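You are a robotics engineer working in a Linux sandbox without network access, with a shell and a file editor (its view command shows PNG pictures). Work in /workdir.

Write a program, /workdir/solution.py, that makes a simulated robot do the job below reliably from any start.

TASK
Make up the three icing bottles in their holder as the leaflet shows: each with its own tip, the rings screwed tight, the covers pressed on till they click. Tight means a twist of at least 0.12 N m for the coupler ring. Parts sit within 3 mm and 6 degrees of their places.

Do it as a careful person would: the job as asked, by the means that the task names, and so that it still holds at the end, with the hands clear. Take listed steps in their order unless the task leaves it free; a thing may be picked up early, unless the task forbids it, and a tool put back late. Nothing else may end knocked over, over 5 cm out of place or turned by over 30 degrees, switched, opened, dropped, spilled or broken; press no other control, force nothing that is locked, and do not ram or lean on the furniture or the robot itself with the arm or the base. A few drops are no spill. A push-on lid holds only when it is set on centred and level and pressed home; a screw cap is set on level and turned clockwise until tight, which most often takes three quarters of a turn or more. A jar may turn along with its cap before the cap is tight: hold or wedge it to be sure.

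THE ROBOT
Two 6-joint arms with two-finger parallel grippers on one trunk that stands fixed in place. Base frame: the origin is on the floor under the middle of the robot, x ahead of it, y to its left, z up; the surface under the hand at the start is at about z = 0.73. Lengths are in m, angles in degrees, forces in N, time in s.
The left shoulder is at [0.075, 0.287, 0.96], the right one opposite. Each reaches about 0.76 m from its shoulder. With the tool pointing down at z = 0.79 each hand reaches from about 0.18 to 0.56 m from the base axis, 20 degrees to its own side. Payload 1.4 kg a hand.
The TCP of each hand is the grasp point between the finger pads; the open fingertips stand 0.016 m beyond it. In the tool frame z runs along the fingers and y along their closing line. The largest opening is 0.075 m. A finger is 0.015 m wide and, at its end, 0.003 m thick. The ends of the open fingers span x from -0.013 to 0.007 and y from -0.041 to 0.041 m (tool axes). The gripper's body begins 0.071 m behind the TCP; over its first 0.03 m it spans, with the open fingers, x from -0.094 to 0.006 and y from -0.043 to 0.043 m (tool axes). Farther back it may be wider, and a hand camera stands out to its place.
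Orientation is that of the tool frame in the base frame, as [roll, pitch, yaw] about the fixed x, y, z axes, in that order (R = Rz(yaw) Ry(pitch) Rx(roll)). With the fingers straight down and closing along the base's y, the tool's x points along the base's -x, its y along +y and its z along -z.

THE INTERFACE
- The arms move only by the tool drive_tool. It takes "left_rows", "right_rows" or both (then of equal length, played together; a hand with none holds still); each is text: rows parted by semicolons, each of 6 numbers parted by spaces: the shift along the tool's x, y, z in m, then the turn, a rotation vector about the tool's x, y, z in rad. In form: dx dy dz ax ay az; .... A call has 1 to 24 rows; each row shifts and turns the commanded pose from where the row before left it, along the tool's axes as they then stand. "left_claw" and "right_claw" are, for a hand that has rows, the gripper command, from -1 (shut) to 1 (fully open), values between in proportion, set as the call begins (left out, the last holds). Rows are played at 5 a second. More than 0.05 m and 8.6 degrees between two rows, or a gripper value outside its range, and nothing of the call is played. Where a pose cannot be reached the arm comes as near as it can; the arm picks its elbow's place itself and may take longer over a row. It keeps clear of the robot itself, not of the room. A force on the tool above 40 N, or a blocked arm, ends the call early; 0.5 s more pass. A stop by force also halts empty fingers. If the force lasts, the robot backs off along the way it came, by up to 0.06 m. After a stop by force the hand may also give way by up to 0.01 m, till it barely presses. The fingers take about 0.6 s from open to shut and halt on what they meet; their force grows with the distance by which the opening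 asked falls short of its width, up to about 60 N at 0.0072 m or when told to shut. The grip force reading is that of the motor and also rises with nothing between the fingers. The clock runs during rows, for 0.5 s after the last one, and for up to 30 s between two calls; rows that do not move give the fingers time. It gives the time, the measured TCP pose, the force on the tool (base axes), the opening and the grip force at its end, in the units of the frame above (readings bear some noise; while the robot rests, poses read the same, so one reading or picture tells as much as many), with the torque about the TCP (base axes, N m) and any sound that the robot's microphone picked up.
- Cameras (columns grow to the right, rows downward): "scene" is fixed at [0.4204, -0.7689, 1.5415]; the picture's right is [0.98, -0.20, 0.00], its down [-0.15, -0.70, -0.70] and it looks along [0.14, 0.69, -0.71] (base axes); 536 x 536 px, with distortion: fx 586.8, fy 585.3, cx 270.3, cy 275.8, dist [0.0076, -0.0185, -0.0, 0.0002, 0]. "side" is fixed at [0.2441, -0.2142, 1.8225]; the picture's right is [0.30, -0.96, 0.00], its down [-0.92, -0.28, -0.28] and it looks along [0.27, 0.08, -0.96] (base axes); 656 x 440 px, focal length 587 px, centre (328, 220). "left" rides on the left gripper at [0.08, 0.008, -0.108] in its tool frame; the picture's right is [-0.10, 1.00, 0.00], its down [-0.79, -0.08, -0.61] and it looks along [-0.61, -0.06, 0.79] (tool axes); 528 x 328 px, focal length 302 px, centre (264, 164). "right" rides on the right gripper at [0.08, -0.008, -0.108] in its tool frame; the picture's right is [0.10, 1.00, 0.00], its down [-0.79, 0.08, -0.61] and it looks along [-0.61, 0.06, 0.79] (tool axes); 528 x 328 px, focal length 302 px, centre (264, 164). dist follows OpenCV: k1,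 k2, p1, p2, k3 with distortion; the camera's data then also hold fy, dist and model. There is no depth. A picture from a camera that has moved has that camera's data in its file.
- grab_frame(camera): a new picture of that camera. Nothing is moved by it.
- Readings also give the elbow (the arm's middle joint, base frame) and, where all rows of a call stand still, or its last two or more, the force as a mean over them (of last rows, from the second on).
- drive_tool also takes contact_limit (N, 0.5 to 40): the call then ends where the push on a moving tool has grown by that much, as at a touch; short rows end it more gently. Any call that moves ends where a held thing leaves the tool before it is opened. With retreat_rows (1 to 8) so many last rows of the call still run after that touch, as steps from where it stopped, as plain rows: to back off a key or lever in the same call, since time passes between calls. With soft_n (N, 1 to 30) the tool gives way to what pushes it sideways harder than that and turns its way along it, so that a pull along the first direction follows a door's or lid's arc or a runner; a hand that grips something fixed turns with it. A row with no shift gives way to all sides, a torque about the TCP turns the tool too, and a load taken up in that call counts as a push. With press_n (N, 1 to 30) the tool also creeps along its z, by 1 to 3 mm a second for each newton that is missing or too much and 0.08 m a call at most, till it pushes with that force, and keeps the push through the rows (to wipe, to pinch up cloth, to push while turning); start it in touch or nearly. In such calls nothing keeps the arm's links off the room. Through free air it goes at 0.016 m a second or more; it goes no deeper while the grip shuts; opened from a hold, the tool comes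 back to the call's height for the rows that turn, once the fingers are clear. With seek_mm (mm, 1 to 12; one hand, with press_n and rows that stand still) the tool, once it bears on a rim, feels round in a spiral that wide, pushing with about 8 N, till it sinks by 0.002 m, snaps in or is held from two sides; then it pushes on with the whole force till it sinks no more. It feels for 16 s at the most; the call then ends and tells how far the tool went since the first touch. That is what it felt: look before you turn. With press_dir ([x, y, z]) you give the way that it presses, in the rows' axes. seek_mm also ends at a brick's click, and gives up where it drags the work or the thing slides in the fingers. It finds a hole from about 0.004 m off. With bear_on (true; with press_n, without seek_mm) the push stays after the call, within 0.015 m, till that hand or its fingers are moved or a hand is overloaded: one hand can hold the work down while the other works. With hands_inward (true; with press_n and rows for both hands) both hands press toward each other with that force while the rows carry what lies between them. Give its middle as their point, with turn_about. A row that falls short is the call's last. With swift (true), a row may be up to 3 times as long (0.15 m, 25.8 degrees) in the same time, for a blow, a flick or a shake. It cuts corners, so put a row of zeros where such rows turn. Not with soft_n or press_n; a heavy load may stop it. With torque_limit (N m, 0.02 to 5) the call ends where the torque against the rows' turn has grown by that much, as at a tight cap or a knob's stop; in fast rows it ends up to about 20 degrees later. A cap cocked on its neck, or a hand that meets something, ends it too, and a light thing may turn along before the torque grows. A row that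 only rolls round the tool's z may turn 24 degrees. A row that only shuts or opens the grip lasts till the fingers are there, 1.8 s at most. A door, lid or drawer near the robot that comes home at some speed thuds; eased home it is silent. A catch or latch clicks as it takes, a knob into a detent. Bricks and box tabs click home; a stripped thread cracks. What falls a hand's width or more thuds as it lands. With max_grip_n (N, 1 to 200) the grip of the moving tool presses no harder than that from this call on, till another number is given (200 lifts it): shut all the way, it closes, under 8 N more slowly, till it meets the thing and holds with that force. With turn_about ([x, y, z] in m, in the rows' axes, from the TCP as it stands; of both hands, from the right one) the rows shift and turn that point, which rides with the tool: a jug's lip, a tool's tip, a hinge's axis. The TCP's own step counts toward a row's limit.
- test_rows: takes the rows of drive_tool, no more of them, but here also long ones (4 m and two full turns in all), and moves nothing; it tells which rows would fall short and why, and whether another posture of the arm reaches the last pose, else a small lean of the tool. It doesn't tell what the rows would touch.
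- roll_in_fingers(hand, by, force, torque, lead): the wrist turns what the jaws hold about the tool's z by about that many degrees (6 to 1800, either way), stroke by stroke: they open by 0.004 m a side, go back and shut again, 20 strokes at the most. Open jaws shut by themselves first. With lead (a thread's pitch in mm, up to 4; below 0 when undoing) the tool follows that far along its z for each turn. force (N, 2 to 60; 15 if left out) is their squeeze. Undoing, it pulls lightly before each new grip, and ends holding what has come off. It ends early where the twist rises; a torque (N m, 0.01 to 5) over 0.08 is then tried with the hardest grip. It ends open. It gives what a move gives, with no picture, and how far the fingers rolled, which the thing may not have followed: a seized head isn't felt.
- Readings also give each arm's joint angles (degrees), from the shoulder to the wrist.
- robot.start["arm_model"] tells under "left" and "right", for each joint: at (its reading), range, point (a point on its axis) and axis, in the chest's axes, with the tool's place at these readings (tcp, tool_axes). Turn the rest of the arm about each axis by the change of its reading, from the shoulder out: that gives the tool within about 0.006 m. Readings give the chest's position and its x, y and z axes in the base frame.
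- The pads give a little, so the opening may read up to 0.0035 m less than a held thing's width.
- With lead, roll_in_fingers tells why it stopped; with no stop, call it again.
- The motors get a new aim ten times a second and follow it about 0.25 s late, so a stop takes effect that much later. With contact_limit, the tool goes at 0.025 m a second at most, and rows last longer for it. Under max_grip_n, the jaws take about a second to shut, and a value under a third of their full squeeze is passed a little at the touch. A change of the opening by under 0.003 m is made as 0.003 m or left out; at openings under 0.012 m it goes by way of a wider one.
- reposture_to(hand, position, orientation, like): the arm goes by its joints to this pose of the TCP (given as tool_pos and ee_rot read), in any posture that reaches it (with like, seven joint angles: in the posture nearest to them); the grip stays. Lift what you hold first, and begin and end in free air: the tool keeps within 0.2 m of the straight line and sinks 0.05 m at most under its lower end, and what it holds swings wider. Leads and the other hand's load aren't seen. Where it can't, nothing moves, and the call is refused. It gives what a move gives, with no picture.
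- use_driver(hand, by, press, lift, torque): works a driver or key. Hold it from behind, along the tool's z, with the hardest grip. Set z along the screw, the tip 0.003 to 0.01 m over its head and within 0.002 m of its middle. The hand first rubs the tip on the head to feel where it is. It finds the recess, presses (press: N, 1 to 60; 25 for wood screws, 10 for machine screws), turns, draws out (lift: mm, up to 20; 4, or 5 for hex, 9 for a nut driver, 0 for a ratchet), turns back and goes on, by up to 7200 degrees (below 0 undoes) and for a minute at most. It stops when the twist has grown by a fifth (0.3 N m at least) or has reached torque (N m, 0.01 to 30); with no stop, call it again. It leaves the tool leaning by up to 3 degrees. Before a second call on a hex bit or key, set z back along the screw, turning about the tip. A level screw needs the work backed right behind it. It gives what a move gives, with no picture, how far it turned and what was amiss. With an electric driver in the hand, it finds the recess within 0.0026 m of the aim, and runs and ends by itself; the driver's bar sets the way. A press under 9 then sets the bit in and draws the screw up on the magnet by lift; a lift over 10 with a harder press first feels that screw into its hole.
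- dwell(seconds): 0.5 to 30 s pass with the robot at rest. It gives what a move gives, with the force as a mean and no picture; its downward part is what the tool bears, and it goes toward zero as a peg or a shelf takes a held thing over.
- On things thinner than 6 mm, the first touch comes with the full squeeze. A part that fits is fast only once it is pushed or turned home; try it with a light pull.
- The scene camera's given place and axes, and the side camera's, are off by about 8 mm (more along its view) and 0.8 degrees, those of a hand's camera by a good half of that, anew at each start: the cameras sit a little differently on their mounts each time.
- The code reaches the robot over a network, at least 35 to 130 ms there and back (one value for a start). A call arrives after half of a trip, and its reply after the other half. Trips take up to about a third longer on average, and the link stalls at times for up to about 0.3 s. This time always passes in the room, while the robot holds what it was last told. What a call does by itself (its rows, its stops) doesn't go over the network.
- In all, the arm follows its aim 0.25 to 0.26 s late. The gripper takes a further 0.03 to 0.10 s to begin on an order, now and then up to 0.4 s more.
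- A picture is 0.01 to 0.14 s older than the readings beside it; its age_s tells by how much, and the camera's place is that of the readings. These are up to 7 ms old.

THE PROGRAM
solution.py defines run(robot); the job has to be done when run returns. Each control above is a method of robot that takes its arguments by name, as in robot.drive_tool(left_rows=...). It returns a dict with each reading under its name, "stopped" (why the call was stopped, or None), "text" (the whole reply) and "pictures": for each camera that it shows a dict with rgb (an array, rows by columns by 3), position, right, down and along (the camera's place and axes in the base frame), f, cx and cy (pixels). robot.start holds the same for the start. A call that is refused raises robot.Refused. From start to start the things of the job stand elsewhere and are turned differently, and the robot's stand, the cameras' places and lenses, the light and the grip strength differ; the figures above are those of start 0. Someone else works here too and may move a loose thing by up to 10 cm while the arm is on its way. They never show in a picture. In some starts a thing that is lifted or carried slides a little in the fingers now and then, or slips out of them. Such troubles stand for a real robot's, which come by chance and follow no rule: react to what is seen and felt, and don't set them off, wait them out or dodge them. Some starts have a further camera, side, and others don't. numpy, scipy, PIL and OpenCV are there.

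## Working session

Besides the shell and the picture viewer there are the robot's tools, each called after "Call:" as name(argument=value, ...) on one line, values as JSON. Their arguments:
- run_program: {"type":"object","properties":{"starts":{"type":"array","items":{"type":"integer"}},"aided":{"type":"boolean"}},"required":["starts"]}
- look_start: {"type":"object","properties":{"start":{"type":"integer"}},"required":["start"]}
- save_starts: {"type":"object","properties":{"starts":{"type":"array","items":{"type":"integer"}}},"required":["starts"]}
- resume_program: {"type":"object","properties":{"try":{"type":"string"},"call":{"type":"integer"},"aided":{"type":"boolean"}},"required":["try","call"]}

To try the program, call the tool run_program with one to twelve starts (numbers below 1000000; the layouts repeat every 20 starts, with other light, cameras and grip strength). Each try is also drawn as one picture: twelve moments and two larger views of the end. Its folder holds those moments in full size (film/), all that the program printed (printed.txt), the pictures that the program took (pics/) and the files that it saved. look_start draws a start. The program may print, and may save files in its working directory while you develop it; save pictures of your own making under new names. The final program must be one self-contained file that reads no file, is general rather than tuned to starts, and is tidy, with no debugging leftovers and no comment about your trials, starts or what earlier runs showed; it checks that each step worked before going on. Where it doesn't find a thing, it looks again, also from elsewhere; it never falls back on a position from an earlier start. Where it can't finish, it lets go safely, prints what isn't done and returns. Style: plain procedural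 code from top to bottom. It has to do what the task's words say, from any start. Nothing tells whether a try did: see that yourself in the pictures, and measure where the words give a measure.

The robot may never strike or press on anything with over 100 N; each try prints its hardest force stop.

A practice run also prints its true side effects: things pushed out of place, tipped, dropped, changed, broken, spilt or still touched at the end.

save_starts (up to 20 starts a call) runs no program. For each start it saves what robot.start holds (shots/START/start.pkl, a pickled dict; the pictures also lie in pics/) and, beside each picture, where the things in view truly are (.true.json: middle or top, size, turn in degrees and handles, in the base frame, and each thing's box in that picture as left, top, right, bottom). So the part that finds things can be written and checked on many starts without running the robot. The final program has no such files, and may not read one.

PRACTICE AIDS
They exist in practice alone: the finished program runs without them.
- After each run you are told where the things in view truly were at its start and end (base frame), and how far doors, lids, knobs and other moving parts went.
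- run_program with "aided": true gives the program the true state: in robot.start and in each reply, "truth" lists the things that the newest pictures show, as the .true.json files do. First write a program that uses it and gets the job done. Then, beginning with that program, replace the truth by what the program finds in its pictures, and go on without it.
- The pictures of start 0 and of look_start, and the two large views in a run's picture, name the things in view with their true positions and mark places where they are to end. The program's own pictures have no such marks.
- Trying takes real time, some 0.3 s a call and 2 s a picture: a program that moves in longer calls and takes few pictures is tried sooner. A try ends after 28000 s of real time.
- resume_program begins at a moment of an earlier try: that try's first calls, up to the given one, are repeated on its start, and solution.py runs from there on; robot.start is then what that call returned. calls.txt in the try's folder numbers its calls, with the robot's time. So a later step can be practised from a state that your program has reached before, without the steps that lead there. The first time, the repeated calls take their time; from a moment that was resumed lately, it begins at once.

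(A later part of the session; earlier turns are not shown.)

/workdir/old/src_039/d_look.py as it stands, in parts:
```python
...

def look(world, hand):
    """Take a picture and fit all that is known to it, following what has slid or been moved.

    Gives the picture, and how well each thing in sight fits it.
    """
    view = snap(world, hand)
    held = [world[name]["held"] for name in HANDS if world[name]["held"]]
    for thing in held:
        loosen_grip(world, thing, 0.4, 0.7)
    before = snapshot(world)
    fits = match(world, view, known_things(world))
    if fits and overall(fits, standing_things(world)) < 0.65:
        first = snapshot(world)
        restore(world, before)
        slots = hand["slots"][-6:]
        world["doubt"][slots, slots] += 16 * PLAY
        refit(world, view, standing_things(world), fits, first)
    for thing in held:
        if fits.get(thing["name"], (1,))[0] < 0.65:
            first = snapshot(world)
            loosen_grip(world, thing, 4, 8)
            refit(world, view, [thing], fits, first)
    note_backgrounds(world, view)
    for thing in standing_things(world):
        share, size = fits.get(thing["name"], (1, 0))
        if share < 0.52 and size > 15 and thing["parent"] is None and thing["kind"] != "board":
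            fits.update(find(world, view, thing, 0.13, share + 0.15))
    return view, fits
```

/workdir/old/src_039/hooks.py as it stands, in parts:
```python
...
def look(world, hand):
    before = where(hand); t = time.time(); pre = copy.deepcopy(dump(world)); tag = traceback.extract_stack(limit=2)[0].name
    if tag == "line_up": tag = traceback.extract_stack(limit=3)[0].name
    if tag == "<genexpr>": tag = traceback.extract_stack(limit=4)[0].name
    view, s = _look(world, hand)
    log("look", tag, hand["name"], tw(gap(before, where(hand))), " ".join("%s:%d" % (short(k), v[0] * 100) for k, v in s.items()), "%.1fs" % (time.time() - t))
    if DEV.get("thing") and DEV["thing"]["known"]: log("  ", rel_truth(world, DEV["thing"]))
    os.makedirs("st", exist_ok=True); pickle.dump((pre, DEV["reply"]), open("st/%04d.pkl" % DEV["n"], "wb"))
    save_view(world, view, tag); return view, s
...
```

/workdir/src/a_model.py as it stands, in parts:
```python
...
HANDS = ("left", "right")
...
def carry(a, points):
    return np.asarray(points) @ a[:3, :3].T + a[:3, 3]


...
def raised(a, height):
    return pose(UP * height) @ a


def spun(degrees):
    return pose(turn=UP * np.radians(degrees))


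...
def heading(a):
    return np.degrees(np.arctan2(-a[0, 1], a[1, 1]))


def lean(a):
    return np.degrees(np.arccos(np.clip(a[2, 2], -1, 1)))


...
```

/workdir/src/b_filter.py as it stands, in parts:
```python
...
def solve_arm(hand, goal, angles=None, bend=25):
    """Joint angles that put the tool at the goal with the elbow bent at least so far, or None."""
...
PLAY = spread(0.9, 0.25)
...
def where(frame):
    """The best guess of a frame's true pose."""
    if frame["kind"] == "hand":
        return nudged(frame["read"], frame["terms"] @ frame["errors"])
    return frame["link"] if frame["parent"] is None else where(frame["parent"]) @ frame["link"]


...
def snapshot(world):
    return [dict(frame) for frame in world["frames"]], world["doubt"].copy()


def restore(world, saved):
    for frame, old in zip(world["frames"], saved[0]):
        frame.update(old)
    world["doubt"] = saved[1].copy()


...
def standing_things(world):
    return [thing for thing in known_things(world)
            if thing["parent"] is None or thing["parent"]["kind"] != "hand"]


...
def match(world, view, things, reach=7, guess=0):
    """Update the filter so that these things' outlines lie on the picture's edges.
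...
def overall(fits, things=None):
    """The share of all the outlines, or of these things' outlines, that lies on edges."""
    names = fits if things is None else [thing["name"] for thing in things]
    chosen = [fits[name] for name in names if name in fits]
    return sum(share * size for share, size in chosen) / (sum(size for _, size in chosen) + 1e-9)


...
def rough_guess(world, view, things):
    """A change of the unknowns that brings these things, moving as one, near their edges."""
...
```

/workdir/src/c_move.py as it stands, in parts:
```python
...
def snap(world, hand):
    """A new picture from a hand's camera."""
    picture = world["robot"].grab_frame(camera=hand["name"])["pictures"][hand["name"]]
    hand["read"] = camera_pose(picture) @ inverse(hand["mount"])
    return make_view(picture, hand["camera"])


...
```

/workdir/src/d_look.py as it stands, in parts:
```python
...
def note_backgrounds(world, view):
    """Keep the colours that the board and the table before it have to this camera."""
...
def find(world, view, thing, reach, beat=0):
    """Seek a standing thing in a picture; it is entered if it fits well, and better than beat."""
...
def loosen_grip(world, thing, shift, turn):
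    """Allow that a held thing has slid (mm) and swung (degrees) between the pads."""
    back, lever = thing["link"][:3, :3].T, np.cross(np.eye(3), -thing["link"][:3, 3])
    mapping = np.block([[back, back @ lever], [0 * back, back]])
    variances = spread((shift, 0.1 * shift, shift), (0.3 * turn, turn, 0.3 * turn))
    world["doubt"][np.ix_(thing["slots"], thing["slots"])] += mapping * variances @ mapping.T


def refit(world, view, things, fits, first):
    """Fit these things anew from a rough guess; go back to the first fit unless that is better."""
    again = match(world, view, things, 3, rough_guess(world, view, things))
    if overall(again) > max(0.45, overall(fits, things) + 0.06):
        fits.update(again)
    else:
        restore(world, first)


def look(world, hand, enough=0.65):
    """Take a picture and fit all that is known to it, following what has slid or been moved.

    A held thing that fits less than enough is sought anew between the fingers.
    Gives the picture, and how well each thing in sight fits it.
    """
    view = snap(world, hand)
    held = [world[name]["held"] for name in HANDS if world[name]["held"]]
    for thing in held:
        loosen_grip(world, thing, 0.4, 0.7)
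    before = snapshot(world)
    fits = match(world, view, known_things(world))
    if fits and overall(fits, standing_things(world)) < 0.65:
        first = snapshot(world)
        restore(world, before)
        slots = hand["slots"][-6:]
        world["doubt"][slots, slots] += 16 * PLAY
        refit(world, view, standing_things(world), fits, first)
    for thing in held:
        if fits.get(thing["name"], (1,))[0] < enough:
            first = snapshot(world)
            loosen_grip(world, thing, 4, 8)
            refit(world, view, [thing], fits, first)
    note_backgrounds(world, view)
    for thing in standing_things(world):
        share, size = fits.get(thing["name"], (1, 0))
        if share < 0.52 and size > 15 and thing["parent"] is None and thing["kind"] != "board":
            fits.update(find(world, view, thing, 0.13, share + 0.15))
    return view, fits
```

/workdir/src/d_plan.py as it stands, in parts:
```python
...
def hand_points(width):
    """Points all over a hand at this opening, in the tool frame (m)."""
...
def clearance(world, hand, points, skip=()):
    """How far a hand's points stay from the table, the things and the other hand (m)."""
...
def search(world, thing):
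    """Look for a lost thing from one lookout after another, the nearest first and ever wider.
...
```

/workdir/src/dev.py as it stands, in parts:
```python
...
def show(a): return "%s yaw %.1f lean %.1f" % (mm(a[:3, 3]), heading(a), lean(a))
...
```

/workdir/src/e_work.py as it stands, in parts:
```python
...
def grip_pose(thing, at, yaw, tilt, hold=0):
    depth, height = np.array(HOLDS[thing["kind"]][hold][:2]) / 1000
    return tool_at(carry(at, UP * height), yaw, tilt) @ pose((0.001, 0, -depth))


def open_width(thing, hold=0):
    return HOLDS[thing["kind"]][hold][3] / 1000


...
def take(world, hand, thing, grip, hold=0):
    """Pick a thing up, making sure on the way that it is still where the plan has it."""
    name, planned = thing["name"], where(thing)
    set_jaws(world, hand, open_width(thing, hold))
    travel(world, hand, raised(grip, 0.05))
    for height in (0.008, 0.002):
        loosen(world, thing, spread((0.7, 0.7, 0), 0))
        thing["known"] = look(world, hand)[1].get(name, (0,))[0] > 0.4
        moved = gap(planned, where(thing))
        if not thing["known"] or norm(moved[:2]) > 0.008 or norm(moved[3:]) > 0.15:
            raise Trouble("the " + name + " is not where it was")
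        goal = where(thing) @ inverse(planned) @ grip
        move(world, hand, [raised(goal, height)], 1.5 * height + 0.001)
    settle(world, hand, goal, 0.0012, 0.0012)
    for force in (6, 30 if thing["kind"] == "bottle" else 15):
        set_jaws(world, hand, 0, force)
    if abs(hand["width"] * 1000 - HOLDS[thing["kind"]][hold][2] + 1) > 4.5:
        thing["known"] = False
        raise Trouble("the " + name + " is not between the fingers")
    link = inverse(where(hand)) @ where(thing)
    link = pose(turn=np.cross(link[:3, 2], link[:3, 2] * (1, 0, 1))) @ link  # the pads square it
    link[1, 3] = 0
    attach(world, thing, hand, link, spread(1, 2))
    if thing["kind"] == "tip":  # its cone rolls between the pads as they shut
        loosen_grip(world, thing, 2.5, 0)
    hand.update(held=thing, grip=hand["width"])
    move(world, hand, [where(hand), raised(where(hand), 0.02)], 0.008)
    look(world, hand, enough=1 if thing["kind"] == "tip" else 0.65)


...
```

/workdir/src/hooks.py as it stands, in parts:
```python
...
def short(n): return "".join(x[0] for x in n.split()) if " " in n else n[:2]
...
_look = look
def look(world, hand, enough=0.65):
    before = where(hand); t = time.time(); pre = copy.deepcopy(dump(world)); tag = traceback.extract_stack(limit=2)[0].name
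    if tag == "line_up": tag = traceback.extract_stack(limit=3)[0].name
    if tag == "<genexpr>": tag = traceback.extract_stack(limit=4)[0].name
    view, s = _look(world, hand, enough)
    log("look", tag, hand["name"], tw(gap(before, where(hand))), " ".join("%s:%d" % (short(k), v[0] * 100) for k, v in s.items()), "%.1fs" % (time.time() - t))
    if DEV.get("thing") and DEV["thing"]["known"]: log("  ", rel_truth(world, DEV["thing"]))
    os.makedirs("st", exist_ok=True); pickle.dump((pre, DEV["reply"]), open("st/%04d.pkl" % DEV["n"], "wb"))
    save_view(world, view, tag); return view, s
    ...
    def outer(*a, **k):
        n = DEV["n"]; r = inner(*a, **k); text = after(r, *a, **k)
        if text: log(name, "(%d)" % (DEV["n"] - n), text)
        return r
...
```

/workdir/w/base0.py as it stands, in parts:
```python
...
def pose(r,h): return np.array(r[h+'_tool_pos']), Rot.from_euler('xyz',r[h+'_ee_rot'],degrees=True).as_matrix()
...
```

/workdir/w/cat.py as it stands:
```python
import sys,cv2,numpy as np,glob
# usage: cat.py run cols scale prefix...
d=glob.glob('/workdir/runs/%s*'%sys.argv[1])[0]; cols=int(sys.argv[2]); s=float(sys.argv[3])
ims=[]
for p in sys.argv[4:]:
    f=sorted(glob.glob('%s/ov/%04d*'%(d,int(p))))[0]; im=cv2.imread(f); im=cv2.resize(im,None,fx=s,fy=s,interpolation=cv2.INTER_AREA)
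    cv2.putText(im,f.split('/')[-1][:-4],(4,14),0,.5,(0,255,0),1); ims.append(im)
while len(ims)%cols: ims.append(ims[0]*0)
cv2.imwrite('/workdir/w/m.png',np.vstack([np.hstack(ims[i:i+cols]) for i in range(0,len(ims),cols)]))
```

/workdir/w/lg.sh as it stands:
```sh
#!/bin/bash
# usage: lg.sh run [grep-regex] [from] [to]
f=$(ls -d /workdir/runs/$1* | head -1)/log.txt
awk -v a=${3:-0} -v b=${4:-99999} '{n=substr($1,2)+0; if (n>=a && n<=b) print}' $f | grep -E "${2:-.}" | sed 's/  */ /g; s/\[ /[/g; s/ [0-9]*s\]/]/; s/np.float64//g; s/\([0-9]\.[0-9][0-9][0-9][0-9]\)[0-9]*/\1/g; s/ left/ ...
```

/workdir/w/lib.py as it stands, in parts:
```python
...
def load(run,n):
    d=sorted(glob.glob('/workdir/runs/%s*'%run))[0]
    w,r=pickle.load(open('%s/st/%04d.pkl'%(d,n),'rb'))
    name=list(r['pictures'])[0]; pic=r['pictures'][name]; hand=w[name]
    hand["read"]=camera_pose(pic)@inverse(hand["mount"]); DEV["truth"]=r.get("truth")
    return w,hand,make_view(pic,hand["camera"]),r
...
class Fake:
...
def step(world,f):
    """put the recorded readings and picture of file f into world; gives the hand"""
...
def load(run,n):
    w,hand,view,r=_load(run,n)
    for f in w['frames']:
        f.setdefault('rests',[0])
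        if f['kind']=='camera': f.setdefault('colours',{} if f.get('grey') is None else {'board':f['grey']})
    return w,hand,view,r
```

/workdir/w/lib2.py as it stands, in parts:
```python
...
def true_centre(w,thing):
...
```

```bash
cd /workdir && cp -r src old/src_049 && python3 - <<'EOF'
p='/workdir/src/d_look.py'; s=open(p).read()
a=s.index("def refit(")
s=s[:a]+'''def refit(world, view, things, fits, first, guess=0):
    """Fit these things anew from another guess; go back to the first fit unless that is better."""
    again = match(world, view, things, 3, guess)
    if overall(again) > max(0.45, overall(fits, things) + 0.06):
        fits.update(again)
    else:
        restore(world, first)


def fit_standing(world, view, hand):
    """Fit the things that stand; where they fit badly, the arm has more play than usual."""
    before, things = snapshot(world), standing_things(world)
    fits = match(world, view, things)
    if fits and overall(fits) < 0.65:
        first = snapshot(world)
        restore(world, before)
        slots = hand["slots"][-6:]
        world["doubt"][slots, slots] += 16 * PLAY
        refit(world, view, things, fits, first, rough_guess(world, view, things))
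    return fits


def fit_held(world, view, thing):
    """Fit a held thing, which may have rolled ahead or back, slid or swung between the pads."""
    loosen_grip(world, thing, 0.4, 0.7)
    before, tool = snapshot(world), where(thing["parent"])
    forward = carry(spun(heading(tool)), (1, 0, 0)) @ tool[:3, :3]
    fits = match(world, view, [thing])
    for roll in (0.003, -0.003, 0.006, -0.006) if fits else ():
        first = snapshot(world)
        restore(world, before)
        thing["link"] = pose(roll * forward) @ thing["link"]
        loosen_grip(world, thing, 1.5, 1)
        refit(world, view, [thing], fits, first)
    if view["camera"]["parent"] is thing["parent"] and overall(fits) < 0.65:
        first = snapshot(world)
        loosen_grip(world, thing, 4, 8)
        refit(world, view, [thing], fits, first, rough_guess(world, view, [thing]))
    return fits


def look(world, hand):
    """Take a picture and fit all that is known to it, following what has slid or been moved.

    Gives the picture, and how well each thing in sight fits it.
    """
    view = snap(world, hand)
    fits = fit_standing(world, view, hand)
    for name in HANDS:
        if world[name]["held"]:
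            fits.update(fit_held(world, view, world[name]["held"]))
    note_backgrounds(world, view)
    for thing in standing_things(world):
        share, size = fits.get(thing["name"], (1, 0))
        if share < 0.52 and size > 15 and thing["parent"] is None and thing["kind"] != "board":
            fits.update(find(world, view, thing, 0.13, share + 0.15))
    return view, fits
'''
open(p,'w').write(s)
p='/workdir/src/e_work.py'; s=open(p).read()
s=s.replace('look(world, hand, enough=1 if thing["kind"] == "tip" else 0.65)','look(world, hand)')
open(p,'w').write(s)
p='/workdir/src/hooks.py'; s=open(p).read()
s=s.replace("def look(world, hand, enough=0.65):","def look(world, hand):").replace("_look(world, hand, enough)","_look(world, hand)")
open(p,'w').write(s)
EOF
cat > w/t57.py <<'EOF'
exec(open('/workdir/w/lib2.py').read())
import re,time
cases,tips=pickle.load(open('/workdir/w/grips.pkl','rb'))
part=int(sys.argv[1]); kinds=sys.argv[2]
for run,n in cases[part::2]:
    w,hand,view,r=load(run,n); t=hand['held']; w['robot']=Fake(); w['robot'].reply=r
    if not t or t['kind'] not in kinds or lean(where(t))>20: continue
    log_=open('/workdir/runs/%s/log.txt'%run).read()
    later=[int(m[1]) for m in re.finditer(r'\[(\d+) \d+s\] look (\w+)',log_) if int(m[1])>n][:6]
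    tags=[m[2] for m in re.finditer(r'\[(\d+) \d+s\] look (\w+)',log_) if int(m[1])>n][:6]
    if tags[:1]!=['put']: continue
    R=lambda: spun(-heading(where(hand)))[:3,:3]
    def err():
        e,tilt=true_centre(w,t)
        return '--' if e is None else '%4.1f %4.1f L%2.0f/%-2d'%((R()@e)[0]*1000,e[2]*1000,lean(where(t)),tilt)
    t0=time.time(); view,fits=look(w,hand); out=['%s %d'%(err(),100*fits[t['name']][0])]; k=0
    for m,tag in zip(later,tags):
        h=step(w,'/workdir/runs/%s/st/%04d.pkl'%(run,m)); view,fits=look(w,h)
        old=re.search(r'\[%d \d+s\] +\w+ est .* true-est \[([^\]]*)\]'%m,log_)
        if h is not hand: out.append('%s %s %d (old %s)'%(h['name'][0],err(),100*fits.get(t['name'],(0,))[0],old and np.round((R()@np.array(old[1].split(),float))[[0,2]],1)))
        if h is not hand: break
    print(run[-3:],n,short(t['name']),hand['name'][0],' | '.join(out),'%.0fs'%(time.time()-t0),flush=True)
EOF
export OMP_NUM_THREADS=1 OPENBLAS_NUM_THREADS=1; (timeout 560 python3 w/t57.py 0 tip,ring,cover > w/o0.txt 2>&1 &  timeout 560 python3 w/t57.py 1 tip,ring,cover > w/o1.txt 2>&1; wait); sort -k3,3 w/o0.txt w/o1.txt
```

```text
321 184 bt r  1.2 -1.0 L 0/0  75 | l -0.3  0.7 L 1/1  92 (old [-0.3  0.7]) 2s
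415 207 bt r  0.7 -0.2 L 0/1  78 | l -0.4 -0.0 L 1/1  91 (old [-0.4  0. ]) 2s
416 177 bt r  1.3 -0.4 L 0/1  76 | l -0.3 -0.1 L 0/0  96 (old [ 0.1 -0.5]) 2s
416 467 bt r  1.3 -0.3 L 0/0  81 | l -0.1  0.5 L 0/1  93 (old [-0.1  0.5]) 1s
419 197 bt r  1.4 -0.6 L 0/1  72 | l -0.0  0.2 L 1/1  90 (old [0.  0.2]) 2s
420 183 bt r  1.3 -0.6 L 0/1  75 | l -0.4 -0.3 L 1/1  93 (old [-0.5 -0.3]) 3s
421 179 bt r  0.5 -0.5 L 0/1  75 | l  0.1 -0.2 L 0/2  93 (old [ 0.3 -0.2]) 3s
422 206 bt r -0.4  0.6 L 0/1  76 | l -0.6  0.9 L 1/1  93 (old [-0.5  0.9]) 2s
423 265 bt r  0.8 -0.4 L 1/0  78 | l  0.0  0.0 L 0/2  86 (old [ 0.3 -0.1]) 2s
503 297 bt r  1.1 -0.2 L 0/0  69 | l  0.1  0.6 L 1/1  93 (old [0.1 0.7]) 3s
321 962 c1 r -0.4  0.5 L 0/1  92 | l -1.2  0.1 L 1/0  93 (old [-1.2  0.1]) 2s
415 778 c1 r  0.4  0.3 L 0/0  89 | l -0.5  0.9 L 1/1  78 (old [-0.5  0.8]) 1s
416 769 c1 r  0.4  0.8 L 1/1  94 | l -0.7  1.2 L 1/1  96 (old [-0.6  1.2]) 2s
419 571 c1 r  0.8  0.4 L 0/1  87 | l -0.5  0.6 L 0/1  87 (old [-0.5  0.6]) 2s
421 510 c1 r -0.6  1.1 L 0/0  92 | l -0.4  1.2 L 1/1  90 (old [-0.4  1.2]) 2s
422 898 c1 r -0.2 -0.4 L 0/1  94 | l -0.9  0.7 L 1/1  89 (old [-0.9  0.7]) 2s
423 1066 c1 r  0.2  0.7 L 1/0  95 | l -0.4  1.0 L 1/2  92 (old [-0.3  1. ]) 4s
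503 1054 c1 r  0.1  0.6 L 1/1  93 | l -0.6  0.8 L 1/1  95 (old [-0.6  0.8]) 1s
321 904 c2 r  0.2  0.3 L 0/1  91 | l -0.7  1.0 L 0/0  92 (old [-0.6  1. ]) 1s
415 743 c2 r  1.1  0.3 L 0/1  93 | l -0.2  0.4 L 0/0  95 (old [-0.2  0.4]) 1s
416 729 c2 r  0.8  0.4 L 1/1  94 | l -0.1  0.5 L 1/1  98 (old [-0.1  0.5]) 2s
419 503 c2 r  0.9  0.7 L 1/1  94 | l -0.4  0.4 L 1/1  94 (old [-0.4  0.5]) 2s
423 1031 c2 r  0.5  0.1 L 0/0  93 | l  0.4  1.0 L 0/0  95 (old [0.3 1. ]) 3s
503 951 c2 r  0.8  0.3 L 1/1  83 | l -1.1  0.9 L 0/1  97 (old [-1.   0.9]) 1s
321 850 c3 r  0.2  0.8 L 1/1  93 | l  0.0  0.3 L 1/1  91 (old [0.1 0.3]) 2s
415 821 c3 r  0.3  1.2 L 0/0  94 | l -0.1  0.9 L 0/0  90 (old [-0.1  0.9]) 1s
416 877 c3 l -1.1  0.2 L 3/1  96 | r -0.1  1.4 L 0/1  97 (old [-0.2  1.5]) 2s
419 639 c3 l -1.0 -0.0 L 0/1  89 | r -0.4  1.2 L 1/1  94 (old [-0.5  1.2]) 2s
421 466 c3 r -0.3  0.7 L 1/1  92 | l -0.2  0.6 L 1/1  97 (old [-0.2  0.6]) 2s
423 1241 c3 l  0.1 -0.7 L 1/1  96 | r -0.2  1.1 L 0/1  96 (old [-0.2  1.1]) 2s
503 1002 c3 r -0.0  0.8 L 0/1  90 | l -0.8  0.9 L 1/2  95 (old [-0.8  0.9]) 1s
321 271 gt r  0.7  0.5 L 0/0  74 | l  0.0  0.3 L 1/1  85 (old [-0.   0.3]) 1s
415 407 gt l  1.7 -0.9 L 1/0  62 | r  0.4  0.1 L 0/2  83 (old [0.5 0.1]) 2s
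415 659 gt l  1.6 -0.7 L 0/0  66 | r -0.6  0.3 L 1/1  77 (old [-0.6  0.3]) 2s
416 332 gt r  1.4 -0.5 L 1/1  78 | l -0.5  0.0 L 0/0  84 (old [-0.5  0. ]) 3s
419 282 gt r -0.1  0.4 L 0/1  79 | l -0.3  0.2 L 0/1  69 (old [-0.5  0.2]) 2s
420 362 gt r  1.3 -0.3 L 0/0  72 | l -0.4 -0.0 L 0/0  75 (old [-0.5  0. ]) 3s
421 268 gt r  1.1 -0.0 L 1/0  76 | l  0.1  0.5 L 0/1  81 (old [0.1 0.5]) 2s
422 406 gt r  0.7  0.4 L 0/0  69 | l -0.3  0.2 L 0/0  82 (old [-0.3  0.2]) 3s
423 349 gt r  0.7 -0.4 L 1/1  80 | l  0.2  0.7 L 0/1  66 (old [0.1 0.8]) 4s
423 861 gt r  1.4  0.3 L 1/0  77 | l -0.7  1.2 L 1/1  73 (old [-0.8  1.3]) 3s
503 378 gt r  0.3  0.0 L 0/1  75 | l -0.7  0.6 L 0/1  85 (old [-0.7  0.6]) 3s
321 314 r1 r  0.1  1.2 L 1/1  80 | l -0.6  0.7 L 1/0  80 (old [-0.5  0.7]) 2s
415 595 r1 l  0.4  0.1 L 2/1  79 | r -0.8  0.7 L 0/0  50 (old [-0.8  0.7]) 3s
415 695 r1 l  0.3  0.1 L 1/1  75 | r -0.3  0.9 L 1/1  57 (old [-0.3  0.9]) 2s
416 653 r1 l  0.6 -0.0 L 1/1  86 | r -0.7  0.8 L 1/1  61 (old [-0.8  0.8]) 1s
419 452 r1 l  0.9  0.7 L 2/1  79 | r -0.3  1.0 L 1/1  48 (old [-0.3  1. ]) 2s
421 418 r1 l -0.4 -0.0 L 1/1  82 | r -0.3  0.5 L 0/0  61 (old [-0.4  0.6]) 2s
422 692 r1 l  0.4  0.4 L 1/1  81 | r -1.3  0.5 L 1/1  55 (old [-1.3  0.5]) 2s
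423 802 r1 l -0.8 -0.1 L 1/1  75 | r -0.0  0.9 L 1/0  62 (old [-0.   0.9]) 4s
423 906 r1 l  0.6  0.3 L 1/0  71 | r -0.3  1.0 L 2/1  57 (old [-0.4  1. ]) 3s
503 767 r1 l -0.2  0.6 L 1/1  93 | r -0.5  1.0 L 1/1  64 (old [-0.4  1. ]) 2s
321 672 r2 l -0.5  0.4 L 0/1  85 | r -2.4  0.7 L 0/0  49 (old [-1.7  1.3]) 2s
415 519 r2 r  0.7  0.8 L 0/0  87 | l  0.1  1.0 L 2/1  76 (old [0.1 1. ]) 1s
416 600 r2 r -0.4  1.1 L 1/0  91 | l -0.4  0.9 L 1/1  87 (old [-0.3  0.9]) 2s
419 395 r2 r  0.2  0.7 L 0/0  86 | l  0.1  0.9 L 1/1  69 (old [0.1 0.9]) 2s
420 427 r2 r  0.1  0.9 L 1/1  84 | l  0.3  0.8 L 1/0  66 (old [0.3 0.8]) 2s
421 365 r2 r  0.4  0.1 L 1/0  86 | l -0.2  1.2 L 2/1  80 (old [-0.1  1.1]) 2s
422 507 r2 r  0.3  0.6 L 1/0  68 | l -0.1  1.2 L 1/1  76 (old [-0.1  1.2]) 2s
423 718 r2 r  0.4  0.6 L 0/0  90 | l  0.5  1.5 L 1/1  76 (old [0.2 1.4]) 3s
503 579 r2 r  0.7  0.4 L 1/0  78 | l -0.9  0.8 L 1/1  87 (old [-1.1  0.8]) 2s
321 485 r3 r  0.1  0.2 L 1/1  81 | l  0.3  1.3 L 2/1  78 (old [0.4 1.3]) 2s
415 468 r3 r  0.1  1.1 L 1/1  84 | l -0.0  0.9 L 2/1  76 (old [-0.   0.9]) 2s
416 410 r3 r  0.2  0.6 L 0/0  87 | l -0.4  0.7 L 1/1  73 (old [-0.4  0.7]) 2s
416 520 r3 r -0.9  0.9 L 0/0  81 | l -0.7  0.5 L 1/1  88 (old [-0.7  0.5]) 2s
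419 331 r3 r  0.4  0.9 L 1/1  84 | l  0.4  1.0 L 1/0  65 (old [0.3 1. ]) 2s
421 317 r3 r  0.5 -0.1 L 1/1  81 | l -0.2  1.0 L 0/0  64 (old [-0.2  1. ]) 2s
422 454 r3 r -0.2  0.9 L 1/0  77 | l -0.3  1.1 L 0/1  78 (old [-0.2  1.1]) 2s
423 418 r3 r -2.2  0.7 L 0/179 49 | l -0.3  0.4 L 0/179 60 (old [-0.4  0.4]) 3s
423 670 r3 r -1.4  0.5 L 1/0  85 | l -0.5  1.4 L 0/0  67 (old [-0.6  1.4]) 1s
503 417 r3 r  0.5  1.1 L 1/1  81 | l -0.1  0.9 L 2/1  77 (old [-0.1  0.8]) 2s
321 230 st l  1.1 -0.4 L 1/0  87 | r  0.9 -0.2 L 1/2  61 (old [-0.3  0.9]) 2s
415 261 st l  0.8  0.2 L 0/1  82 | r  0.5  0.5 L 1/1  69 (old [0.5 0.5]) 2s
416 259 st l  2.6 -1.7 L 1/1  87 | r  0.0 -1.9 L 0/3  81 (old [ 2.  -1.4]) 2s
419 246 st l  1.5  0.1 L 1/1  92 | r -0.4  1.4 L 1/1  70 (old [0.1 0.4]) 2s
420 222 st l  1.9 -0.2 L 1/1  88 | r -0.6  0.6 L 1/1  66 (old [6.3 2.8]) 2s
420 326 st l -0.5 -0.1 L 1/0  85 | r  0.0 -0.1 L 1/2  73 (old [ 0.  -0.1]) 2s
421 227 st l  0.6  0.2 L 1/1  88 | r  0.1  0.0 L 1/1  66 (old [0.1 0. ]) 2s
422 247 st l  1.9 -0.7 L 0/1  90 | r  2.2 -0.6 L 3/1  44 (old [7.7 3.3]) 3s
422 361 st l -0.5 -0.3 L 1/0  82 | r -0.4  0.4 L 1/1  54 (old [-0.4  0.4]) 2s
423 310 st l  1.1 -1.1 L 1/1  86 | r -0.6 -0.1 L 0/0  80 (old [ 1.  -0.1]) 4s
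503 337 st l -4.6  3.2 L 1/1  77 | r -0.0  0.8 L10/9  60 (old [-2.9  0.5]) 2s
```

```bash
cd /workdir && W=240 w/lg.sh 049_start414 . 178 | grep -v "^\[[0-9]*\] [a-z0-9]* est" | head -40; echo; W=240 w/lg.sh 049_start418 . 169 | grep -v "^\[[0-9]*\] [a-z0-9]* est" | head -40
```

```text
[178] set_jaws (1) R at [516.3 -153. 759.2] yaw 9.9 lean 154.8 lag [-1.4 0.4 -0.9] [-0.1 0.3 0.3] F [0.5, 0.1, 0.4] w 22.9 g 12.8
[180] find (0) silver tip beat 0.56 -> {} st est [447.1 -149.9 758.8] lean 0.0 true-est [-0.1 -0.1 0.2] yaw -90.0 tilt 0
[180] look take R [-0.7 0.3 -0.8] [-0.1 0. -0. ] ho:70 bo:82 r2:68 r3:84 c2:90 yb:76 bt:75 st:41 gt:70 1.7s
[180] FAULT drop black tip
[186] TROUBLE the black tip slipped out
[188] free_hands (2) done
[188] PART black tip cp 188
[190] find (0) ring 3 beat 0.52 -> 0.85 r3 est [521.3 -224.3 745.8] lean 0.0 true-est [-0.3 0.3 0.2] yaw 176.0 tilt 0
[190] find (0) silver tip beat 0.64 -> {} st est [447.1 -149.9 758.8] lean 0.0 true-est [-0.1 -0.1 0.2] yaw -90.0 tilt 0
[190] look look_for_missing R [0.1 0.2 -0.5] [0. -0.1 0.1] ho:59 bo:77 r1:88 r2:82 r3:85 c1:87 c2:87 c3:80 yb:67 gb:63 st:49 pb:61 gt:74 5.2s
[190] find (0) black tip beat 0.00 -> 0.59 bt est [538.2 -198.5 746.8] lean 104.0 true-est [0.8 -1.5 0.2] yaw -178.0 tilt 103
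[191] watch (1) [454.2 7.9 896.2] yaw -69.7 lean 130.2
[192] look search L [0.7 -0.4 0.2] [0.5 -0.5 0.2] ho:72 bo:83 r1:82 r2:87 r3:81 c1:91 c2:93 c3:94 yb:74 bt:77 gb:65 st:81 2.3s
[192] find (0) black tip beat 0.77 -> {} bt est [538.7 -198.4 746.8] lean 104.0 true-est [0.3 -1.6 0.2] yaw -178.0 tilt 103
[192] search (4) bt est [538.7 -198.4 746.8] lean 104.0 true-est [0.3 -1.6 0.2] yaw -178.0 tilt 103
[194] plan_carry (0) black tip None
[194] TROUBLE no hand can take the black tip
[194] free_hands (0) done
[194] PART black tip cp 194
[194] plan_carry (0) black tip None
[194] TROUBLE no hand can take the black tip
[194] free_hands (0) done
[194] PART black tip cp 194
[194] plan_carry (0) black tip None
[194] TROUBLE no hand can take the black tip
[194] free_hands (0) done
[194] PART black tip cp 194
[194] plan_carry (0) black tip None
[194] TROUBLE no hand can take the black tip
[194] free_hands (0) done
[194] PART black tip cp 194
[194] plan_carry (0) black tip None
[194] TROUBLE no hand can take the black tip
[194] free_hands (0) done
[194] PART black tip cp 194
[194] plan_carry (0) black tip None
[194] TROUBLE no hand can take the black tip
[194] free_hands (0) done
[194] PART black tip cp 194
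[194] plan_carry (0) black tip None

[169] set_jaws (1) R at [518. -150.9 760.3] yaw 9.8 lean 155.0 lag [0.2 0.3 -2.4] [0. 0.1 -0.1] F [-0.8, -0.8, 0.8] w 23.0 g 14.0
[171] find (0) silver tip beat 0.42 -> {} st est [447.2 -149.5 758.9] lean 0.0 true-est [-0.2 -0.5 0.1] yaw -90.0 tilt 0
[171] look take R [-0. 0.4 -0.2] [0.1 -0. 0. ] ho:66 bo:75 r2:70 r3:80 c2:89 yb:68 bt:73 gb:39 st:26 gt:53 2.3s
[171] FAULT drop black tip
[177] TROUBLE the black tip slipped out
[179] free_hands (2) done
[179] PART black tip cp 179
[181] find (0) silver tip beat 0.57 -> {} st est [447.2 -149.6 758.9] lean 0.0 true-est [-0.2 -0.4 0.1] yaw -90.0 tilt 0
[181] look look_for_missing R [0. 0.3 0.7] [0.1 -0. 0. ] ho:60 bo:74 r1:84 r2:76 r3:81 c1:87 c2:87 c3:77 yb:64 gb:61 st:41 pb:64 gt:73 1.5s
[181] find (0) black tip beat 0.00 -> 0.72 bt est [557. -112.1 746.8] lean 104.0 true-est [1. 0.1 0.2] yaw -134.0 tilt 103
[182] watch (1) [555. 78.9 899.7] yaw -84.7 lean 130.2
[183] look search L [1.4 1.3 -0.4] [0.9 -0.7 0.2] ho:83 bo:81 r1:65 r2:68 c2:76 c3:71 yb:58 gb:69 st:73 pb:71 gt:73 2.5s
[183] find (0) black tip beat 1.00 -> {} bt est [557.1 -112.1 746.8] lean 104.0 true-est [0.9 0.1 0.2] yaw -134.0 tilt 103
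[183] search (4) bt est [557.1 -112.1 746.8] lean 104.0 true-est [0.9 0.1 0.2] yaw -134.0 tilt 103
[185] plan_carry (0) black tip None
[185] TROUBLE no hand can take the black tip
[185] free_hands (0) done
[185] PART black tip cp 185
[185] plan_carry (0) black tip None
[185] TROUBLE no hand can take the black tip
[185] free_hands (0) done
[185] PART black tip cp 185
[185] plan_carry (0) black tip None
[185] TROUBLE no hand can take the black tip
[185] free_hands (0) done
[185] PART black tip cp 185
[185] plan_carry (0) black tip None
[185] TROUBLE no hand can take the black tip
[185] free_hands (0) done
[185] PART black tip cp 185
[185] plan_carry (0) black tip None
[185] TROUBLE no hand can take the black tip
[185] free_hands (0) done
[185] PART black tip cp 185
[185] plan_carry (0) black tip None
[185] TROUBLE no hand can take the black tip
[185] free_hands (0) done
[185] PART black tip cp 185
[185] plan_carry (0) black tip None
[185] TROUBLE no hand can take the black tip
```

```bash
cd /workdir && python3 w/cat.py 049_start414 2 0.7 190 192 && cp w/m.png w/a.png && python3 w/cat.py 049_start418 2 0.7 181 183 && python3 -c "
import cv2,numpy as np
cv2.imwrite('/workdir/w/m.png',np.vstack([cv2.imread('/workdir/w/a.png'),cv2.imread('/workdir/w/m.png')]))"
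```

```text
(no output)
```

View /workdir/w/m.png

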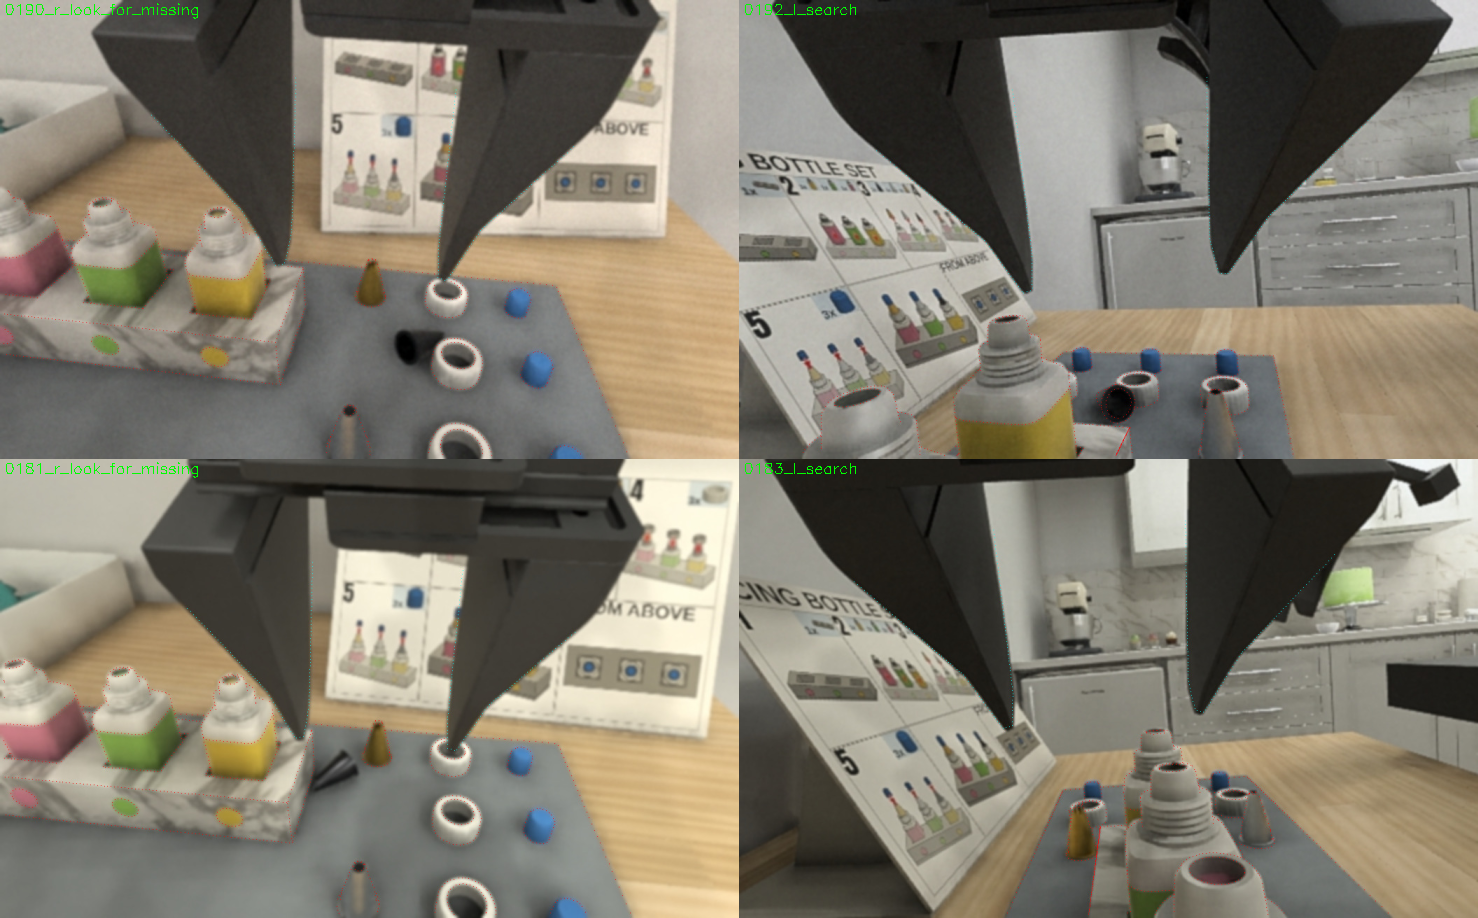

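```bash
cd /workdir && cat > w/t58.py <<'EOF'
exec(open('/workdir/w/lib2.py').read())
for run,cp in (('414',194),('418',185)):
    w=pickle.load(open('/workdir/runs/049_start%s/cp_%04d.pkl'%(run,cp),'rb'))[0]
    t=w['black tip']; at=where(t); print(run,show(at))
    for name in HANDS:
      for hold in (1,2):
        points=hand_points(open_width(t,hold)); rows=[]
        for turn in np.add.outer((0,180),(-40,-20,0,20,40)).ravel():
            line=''
            for tilt in range(-35,71,5):
                g=grip_pose(t,at,heading(at)+turn,tilt,hold)
                room=clearance(w,w[name],carry(g,points),[t['name']])
                ok=all(solve_arm(w[name],raised(g,up),bend=40) is not None for up in (0.05,-0.005))
                line+='%4.0f%s'%(room*1000,'*' if ok else ' ')
            if '*' in line: print(name[0],hold,'%4d'%((heading(at)+turn+180)%360-180),line)
EOF
python3 w/t58.py
```

```text
414 [ 525.4 -185.6  752. ] yaw -49.3 lean 104.0
l 1  -69   -5   -1   -1   -0   -0   -0   -0   -1   -1   -1   -2   -2   -2   -2   -6   -8   -8   -7  -13* -26* -39* -51*
l 1  -49   -7   -3   -3   -3   -2   -2   -3   -3   -3   -2   -3   -3   -3   -3   -3   -3   -2   -2  -13* -26* -39* -51*
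l 1  -29   -3   -3   -3   -3   -3   -3   -3   -3   -2   -2   -2   -3   -3   -3   -3   -3   -2   -2  -11* -18* -31* -43*
l 1   -9   -3   -3   -3   -3   -3   -3   -3   -3   -3   -2   -2   -2   -2   -3   -3   -3   -3   -2   -5  -18  -31* -43*
l 2  -69   -3   -3   -3   -3   -3   -3   -3   -3   -3   -3   -3   -3   -3   -3   -3   -5  -10   -9  -17  -30  -42* -55*
l 2  -49   -4   -3   -3   -3   -3   -3   -3   -3   -3   -3   -3   -3   -3   -3   -3   -3   -3   -4  -17* -30* -42* -55*
l 2  -29   -3   -2   -2   -3   -3   -2   -2   -2   -2   -2   -2   -2   -2   -2   -2   -3   -3   -4  -17  -22* -34* -47*
r 1  -89   -2*  -2*  -2*  -2*  -2*  -0*   0*   1*   1*   2*  -5* -13*  -8* -13* -10   -8   -8   -8  -13  -26  -39  -51 
r 1  -69   -5   -1   -1   -0   -0*  -0*  -0*  -1*  -1*  -1*  -2*  -2*  -2*  -2*  -6*  -8*  -8*  -7* -13* -26* -39* -51 
r 1  -49   -7   -3   -3   -3   -2   -2   -3   -3*  -3*  -2*  -3*  -3*  -3*  -3*  -3*  -3*  -2*  -2* -13* -26* -39* -51*
r 1  -29   -3   -3   -3   -3   -3   -3   -3   -3   -2*  -2*  -2*  -3*  -3*  -3*  -3*  -3*  -2*  -2* -11* -18* -31* -43*
r 1   -9   -3   -3   -3   -3   -3   -3   -3   -3   -3*  -2*  -2*  -2*  -2*  -3*  -3*  -3*  -3*  -2*  -5* -18* -31* -43*
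r 1   90   -9  -11  -10   -7    2    4*   4*   5*   5*   4*   4*   3*   3*   2*   1*   1*   0*  -1*  -5* -18* -31* -43*
r 1  110   -9* -11* -11*  -8*  -3*  -3*  -3*  -2*  -3*  -3*  -3*  -3*  -3*  -2*  -2*  -2   -2   -1   -6  -18  -31  -43 
r 1  130   -6*  -6*  -7*  -7*  -3*  -3*  -3   -3   -3   -3   -2   -3   -3   -3   -3   -3   -3   -3  -13  -18  -31  -43 
r 2  -89   -3*  -3*  -3*  -3*  -3*  -3*  -3*  -3*  -3*  -3*  -3*  -5* -11*  -9   -8   -8   -9   -8  -17  -30  -42  -55 
r 2  -69   -3   -3   -3   -3   -3   -3*  -3*  -3*  -3*  -3*  -3*  -3*  -3*  -3*  -3*  -5* -10*  -9* -17* -30* -42* -55*
r 2  -49   -4   -3   -3   -3   -3   -3   -3   -3   -3*  -3*  -3*  -3*  -3*  -3*  -3*  -3*  -3*  -4* -17* -30* -42* -55*
r 2  -29   -3   -2   -2   -3   -3   -2   -2   -2   -2*  -2*  -2*  -2*  -2*  -2*  -2*  -3*  -3*  -4* -17* -22* -34* -47*
r 2   -9   -3   -3   -3   -3   -3   -3   -3   -3   -3*  -3*  -3*  -3*  -3*  -3*  -3*  -3*  -3*  -3*  -9* -22* -34* -47*
r 2   90   -8   -7   -2   -3   -3   -3*  -3*  -2*  -2*  -2*  -2*  -2*  -2*  -2*  -3*  -3*  -3*  -3*  -9* -22* -34* -47*
r 2  110   -8*  -9*  -8*  -6*  -3*  -2*  -2*  -2*  -2*  -2*  -2*  -2*  -3*  -3*  -3   -3   -3   -3   -9  -22  -34  -47 
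r 2  130   -5*  -3*  -3*  -3*  -3*  -3   -3   -3   -3   -3   -3   -2   -2   -3   -3   -3   -3   -3   -9  -22  -34  -47 
418 [ 572.4 -126.8  752. ] yaw 129.1 lean 104.0
l 1  -90   -2   -2   -2   -2   -0    2    2    2    2    3   -1   -7   -8   -8   -9  -10  -13   -9  -13  -26  -39  -51*
l 1  -70   -6   -6   -5   -4   -2   -0    1    0   -3   -1   -9   -7   -9  -13   -8  -10  -14  -12* -13* -26* -39* -51*
l 1  -50   -2    2    3    3    3    4    3    0   -2   -2  -11   -5   -9  -15  -12  -11  -14* -12* -13* -26* -39* -51*
l 1  -30   -2   -1    0    0   -0   -1   -2   -4   -6   -7   -8   -9  -11  -11  -12  -10  -10* -11* -13* -26* -39* -49*
l 1  -10   -6   -5   -4   -4   -4   -4   -5   -5   -6   -7   -8   -9  -10  -10  -10  -11  -11  -11* -13* -18* -31* -43*
l 2  -90   -3   -1    0    0    1    1    1    2   -6   -7   -8  -11  -12  -10  -12  -12  -10  -15  -17  -30* -42* -55*
l 2  -70   -8   -6   -4   -3   -2   -1   -0   -2   -4  -11   -8  -10  -10  -12  -12  -11  -11* -13* -17* -30* -42* -55*
l 2  -50   -5   -5   -5   -4   -4   -4   -6   -7   -9  -10  -11  -11  -12  -11  -12  -12* -11* -11* -17* -30* -42* -55*
l 2  -30   -8   -7   -6   -7   -8   -8   -9  -10  -11  -11  -11  -11  -11  -11  -11  -11* -10* -11* -17* -30* -36* -47*
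l 2  -10   -8   -9   -9   -9  -10  -10  -10  -11  -11  -11  -11  -11  -11  -11  -11  -11  -11* -11* -11* -22* -34* -47*
r 1   89  -10  -16  -17  -11  -11   -9   -8   -8   -8   -8  -11   -9   -3*   3*   0*  -3*  -3*  -4* -13* -26* -39* -51*
r 1  129  -14* -16* -15* -12* -10*  -9* -10  -11   -9   -8  -15   -8   -2   -1    1    2    2    2   -5  -18  -31  -43 
r 1  -90   -2*  -2*  -2*  -2*  -0*   2*   2    2    2    3   -1   -7   -8   -8   -9  -10  -13   -9  -13  -26  -39  -51 
r 1  -50   -2    2    3    3    3    4    3    0   -2   -2  -11   -5   -9  -15* -12* -11* -14* -12* -13* -26* -39* -51*
r 1  -30   -2   -1    0    0   -0   -1   -2   -4   -6   -7   -8   -9* -11* -11* -12* -10* -10* -11* -13* -26* -39* -49*
r 1  -10   -6   -5   -4   -4   -4   -4   -5   -5   -6   -7   -8   -9* -10* -10* -10* -11* -11* -11* -13* -18* -31* -43*
r 2   89  -17  -18  -14  -13  -10  -11  -11  -11  -10  -10   -9  -14* -13*  -2*  -1*  -2*  -2*  -4* -17* -30* -42* -55*
r 2  129  -15* -17* -14* -13* -11* -11* -10* -10  -11  -11  -11  -14  -13  -10   -8   -7   -5   -4   -9  -22  -34  -47 
r 2  -90   -3*  -1*   0*   0*   1*   1*   1*   2   -6   -7   -8  -11  -12  -10  -12  -12  -10  -15  -17  -30  -42  -55 
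r 2  -50   -5   -5   -5   -4   -4   -4   -6   -7   -9  -10  -11  -11  -12* -11* -12* -12* -11* -11* -17* -30* -42* -55*
r 2  -30   -8   -7   -6   -7   -8   -8   -9  -10  -11  -11  -11  -11* -11* -11* -11* -11* -10* -11* -17* -30* -36* -47*
r 2  -10   -8   -9   -9   -9  -10  -10  -10  -11  -11  -11  -11* -11* -11* -11* -11* -11* -11* -11* -11* -22* -34* -47*
```

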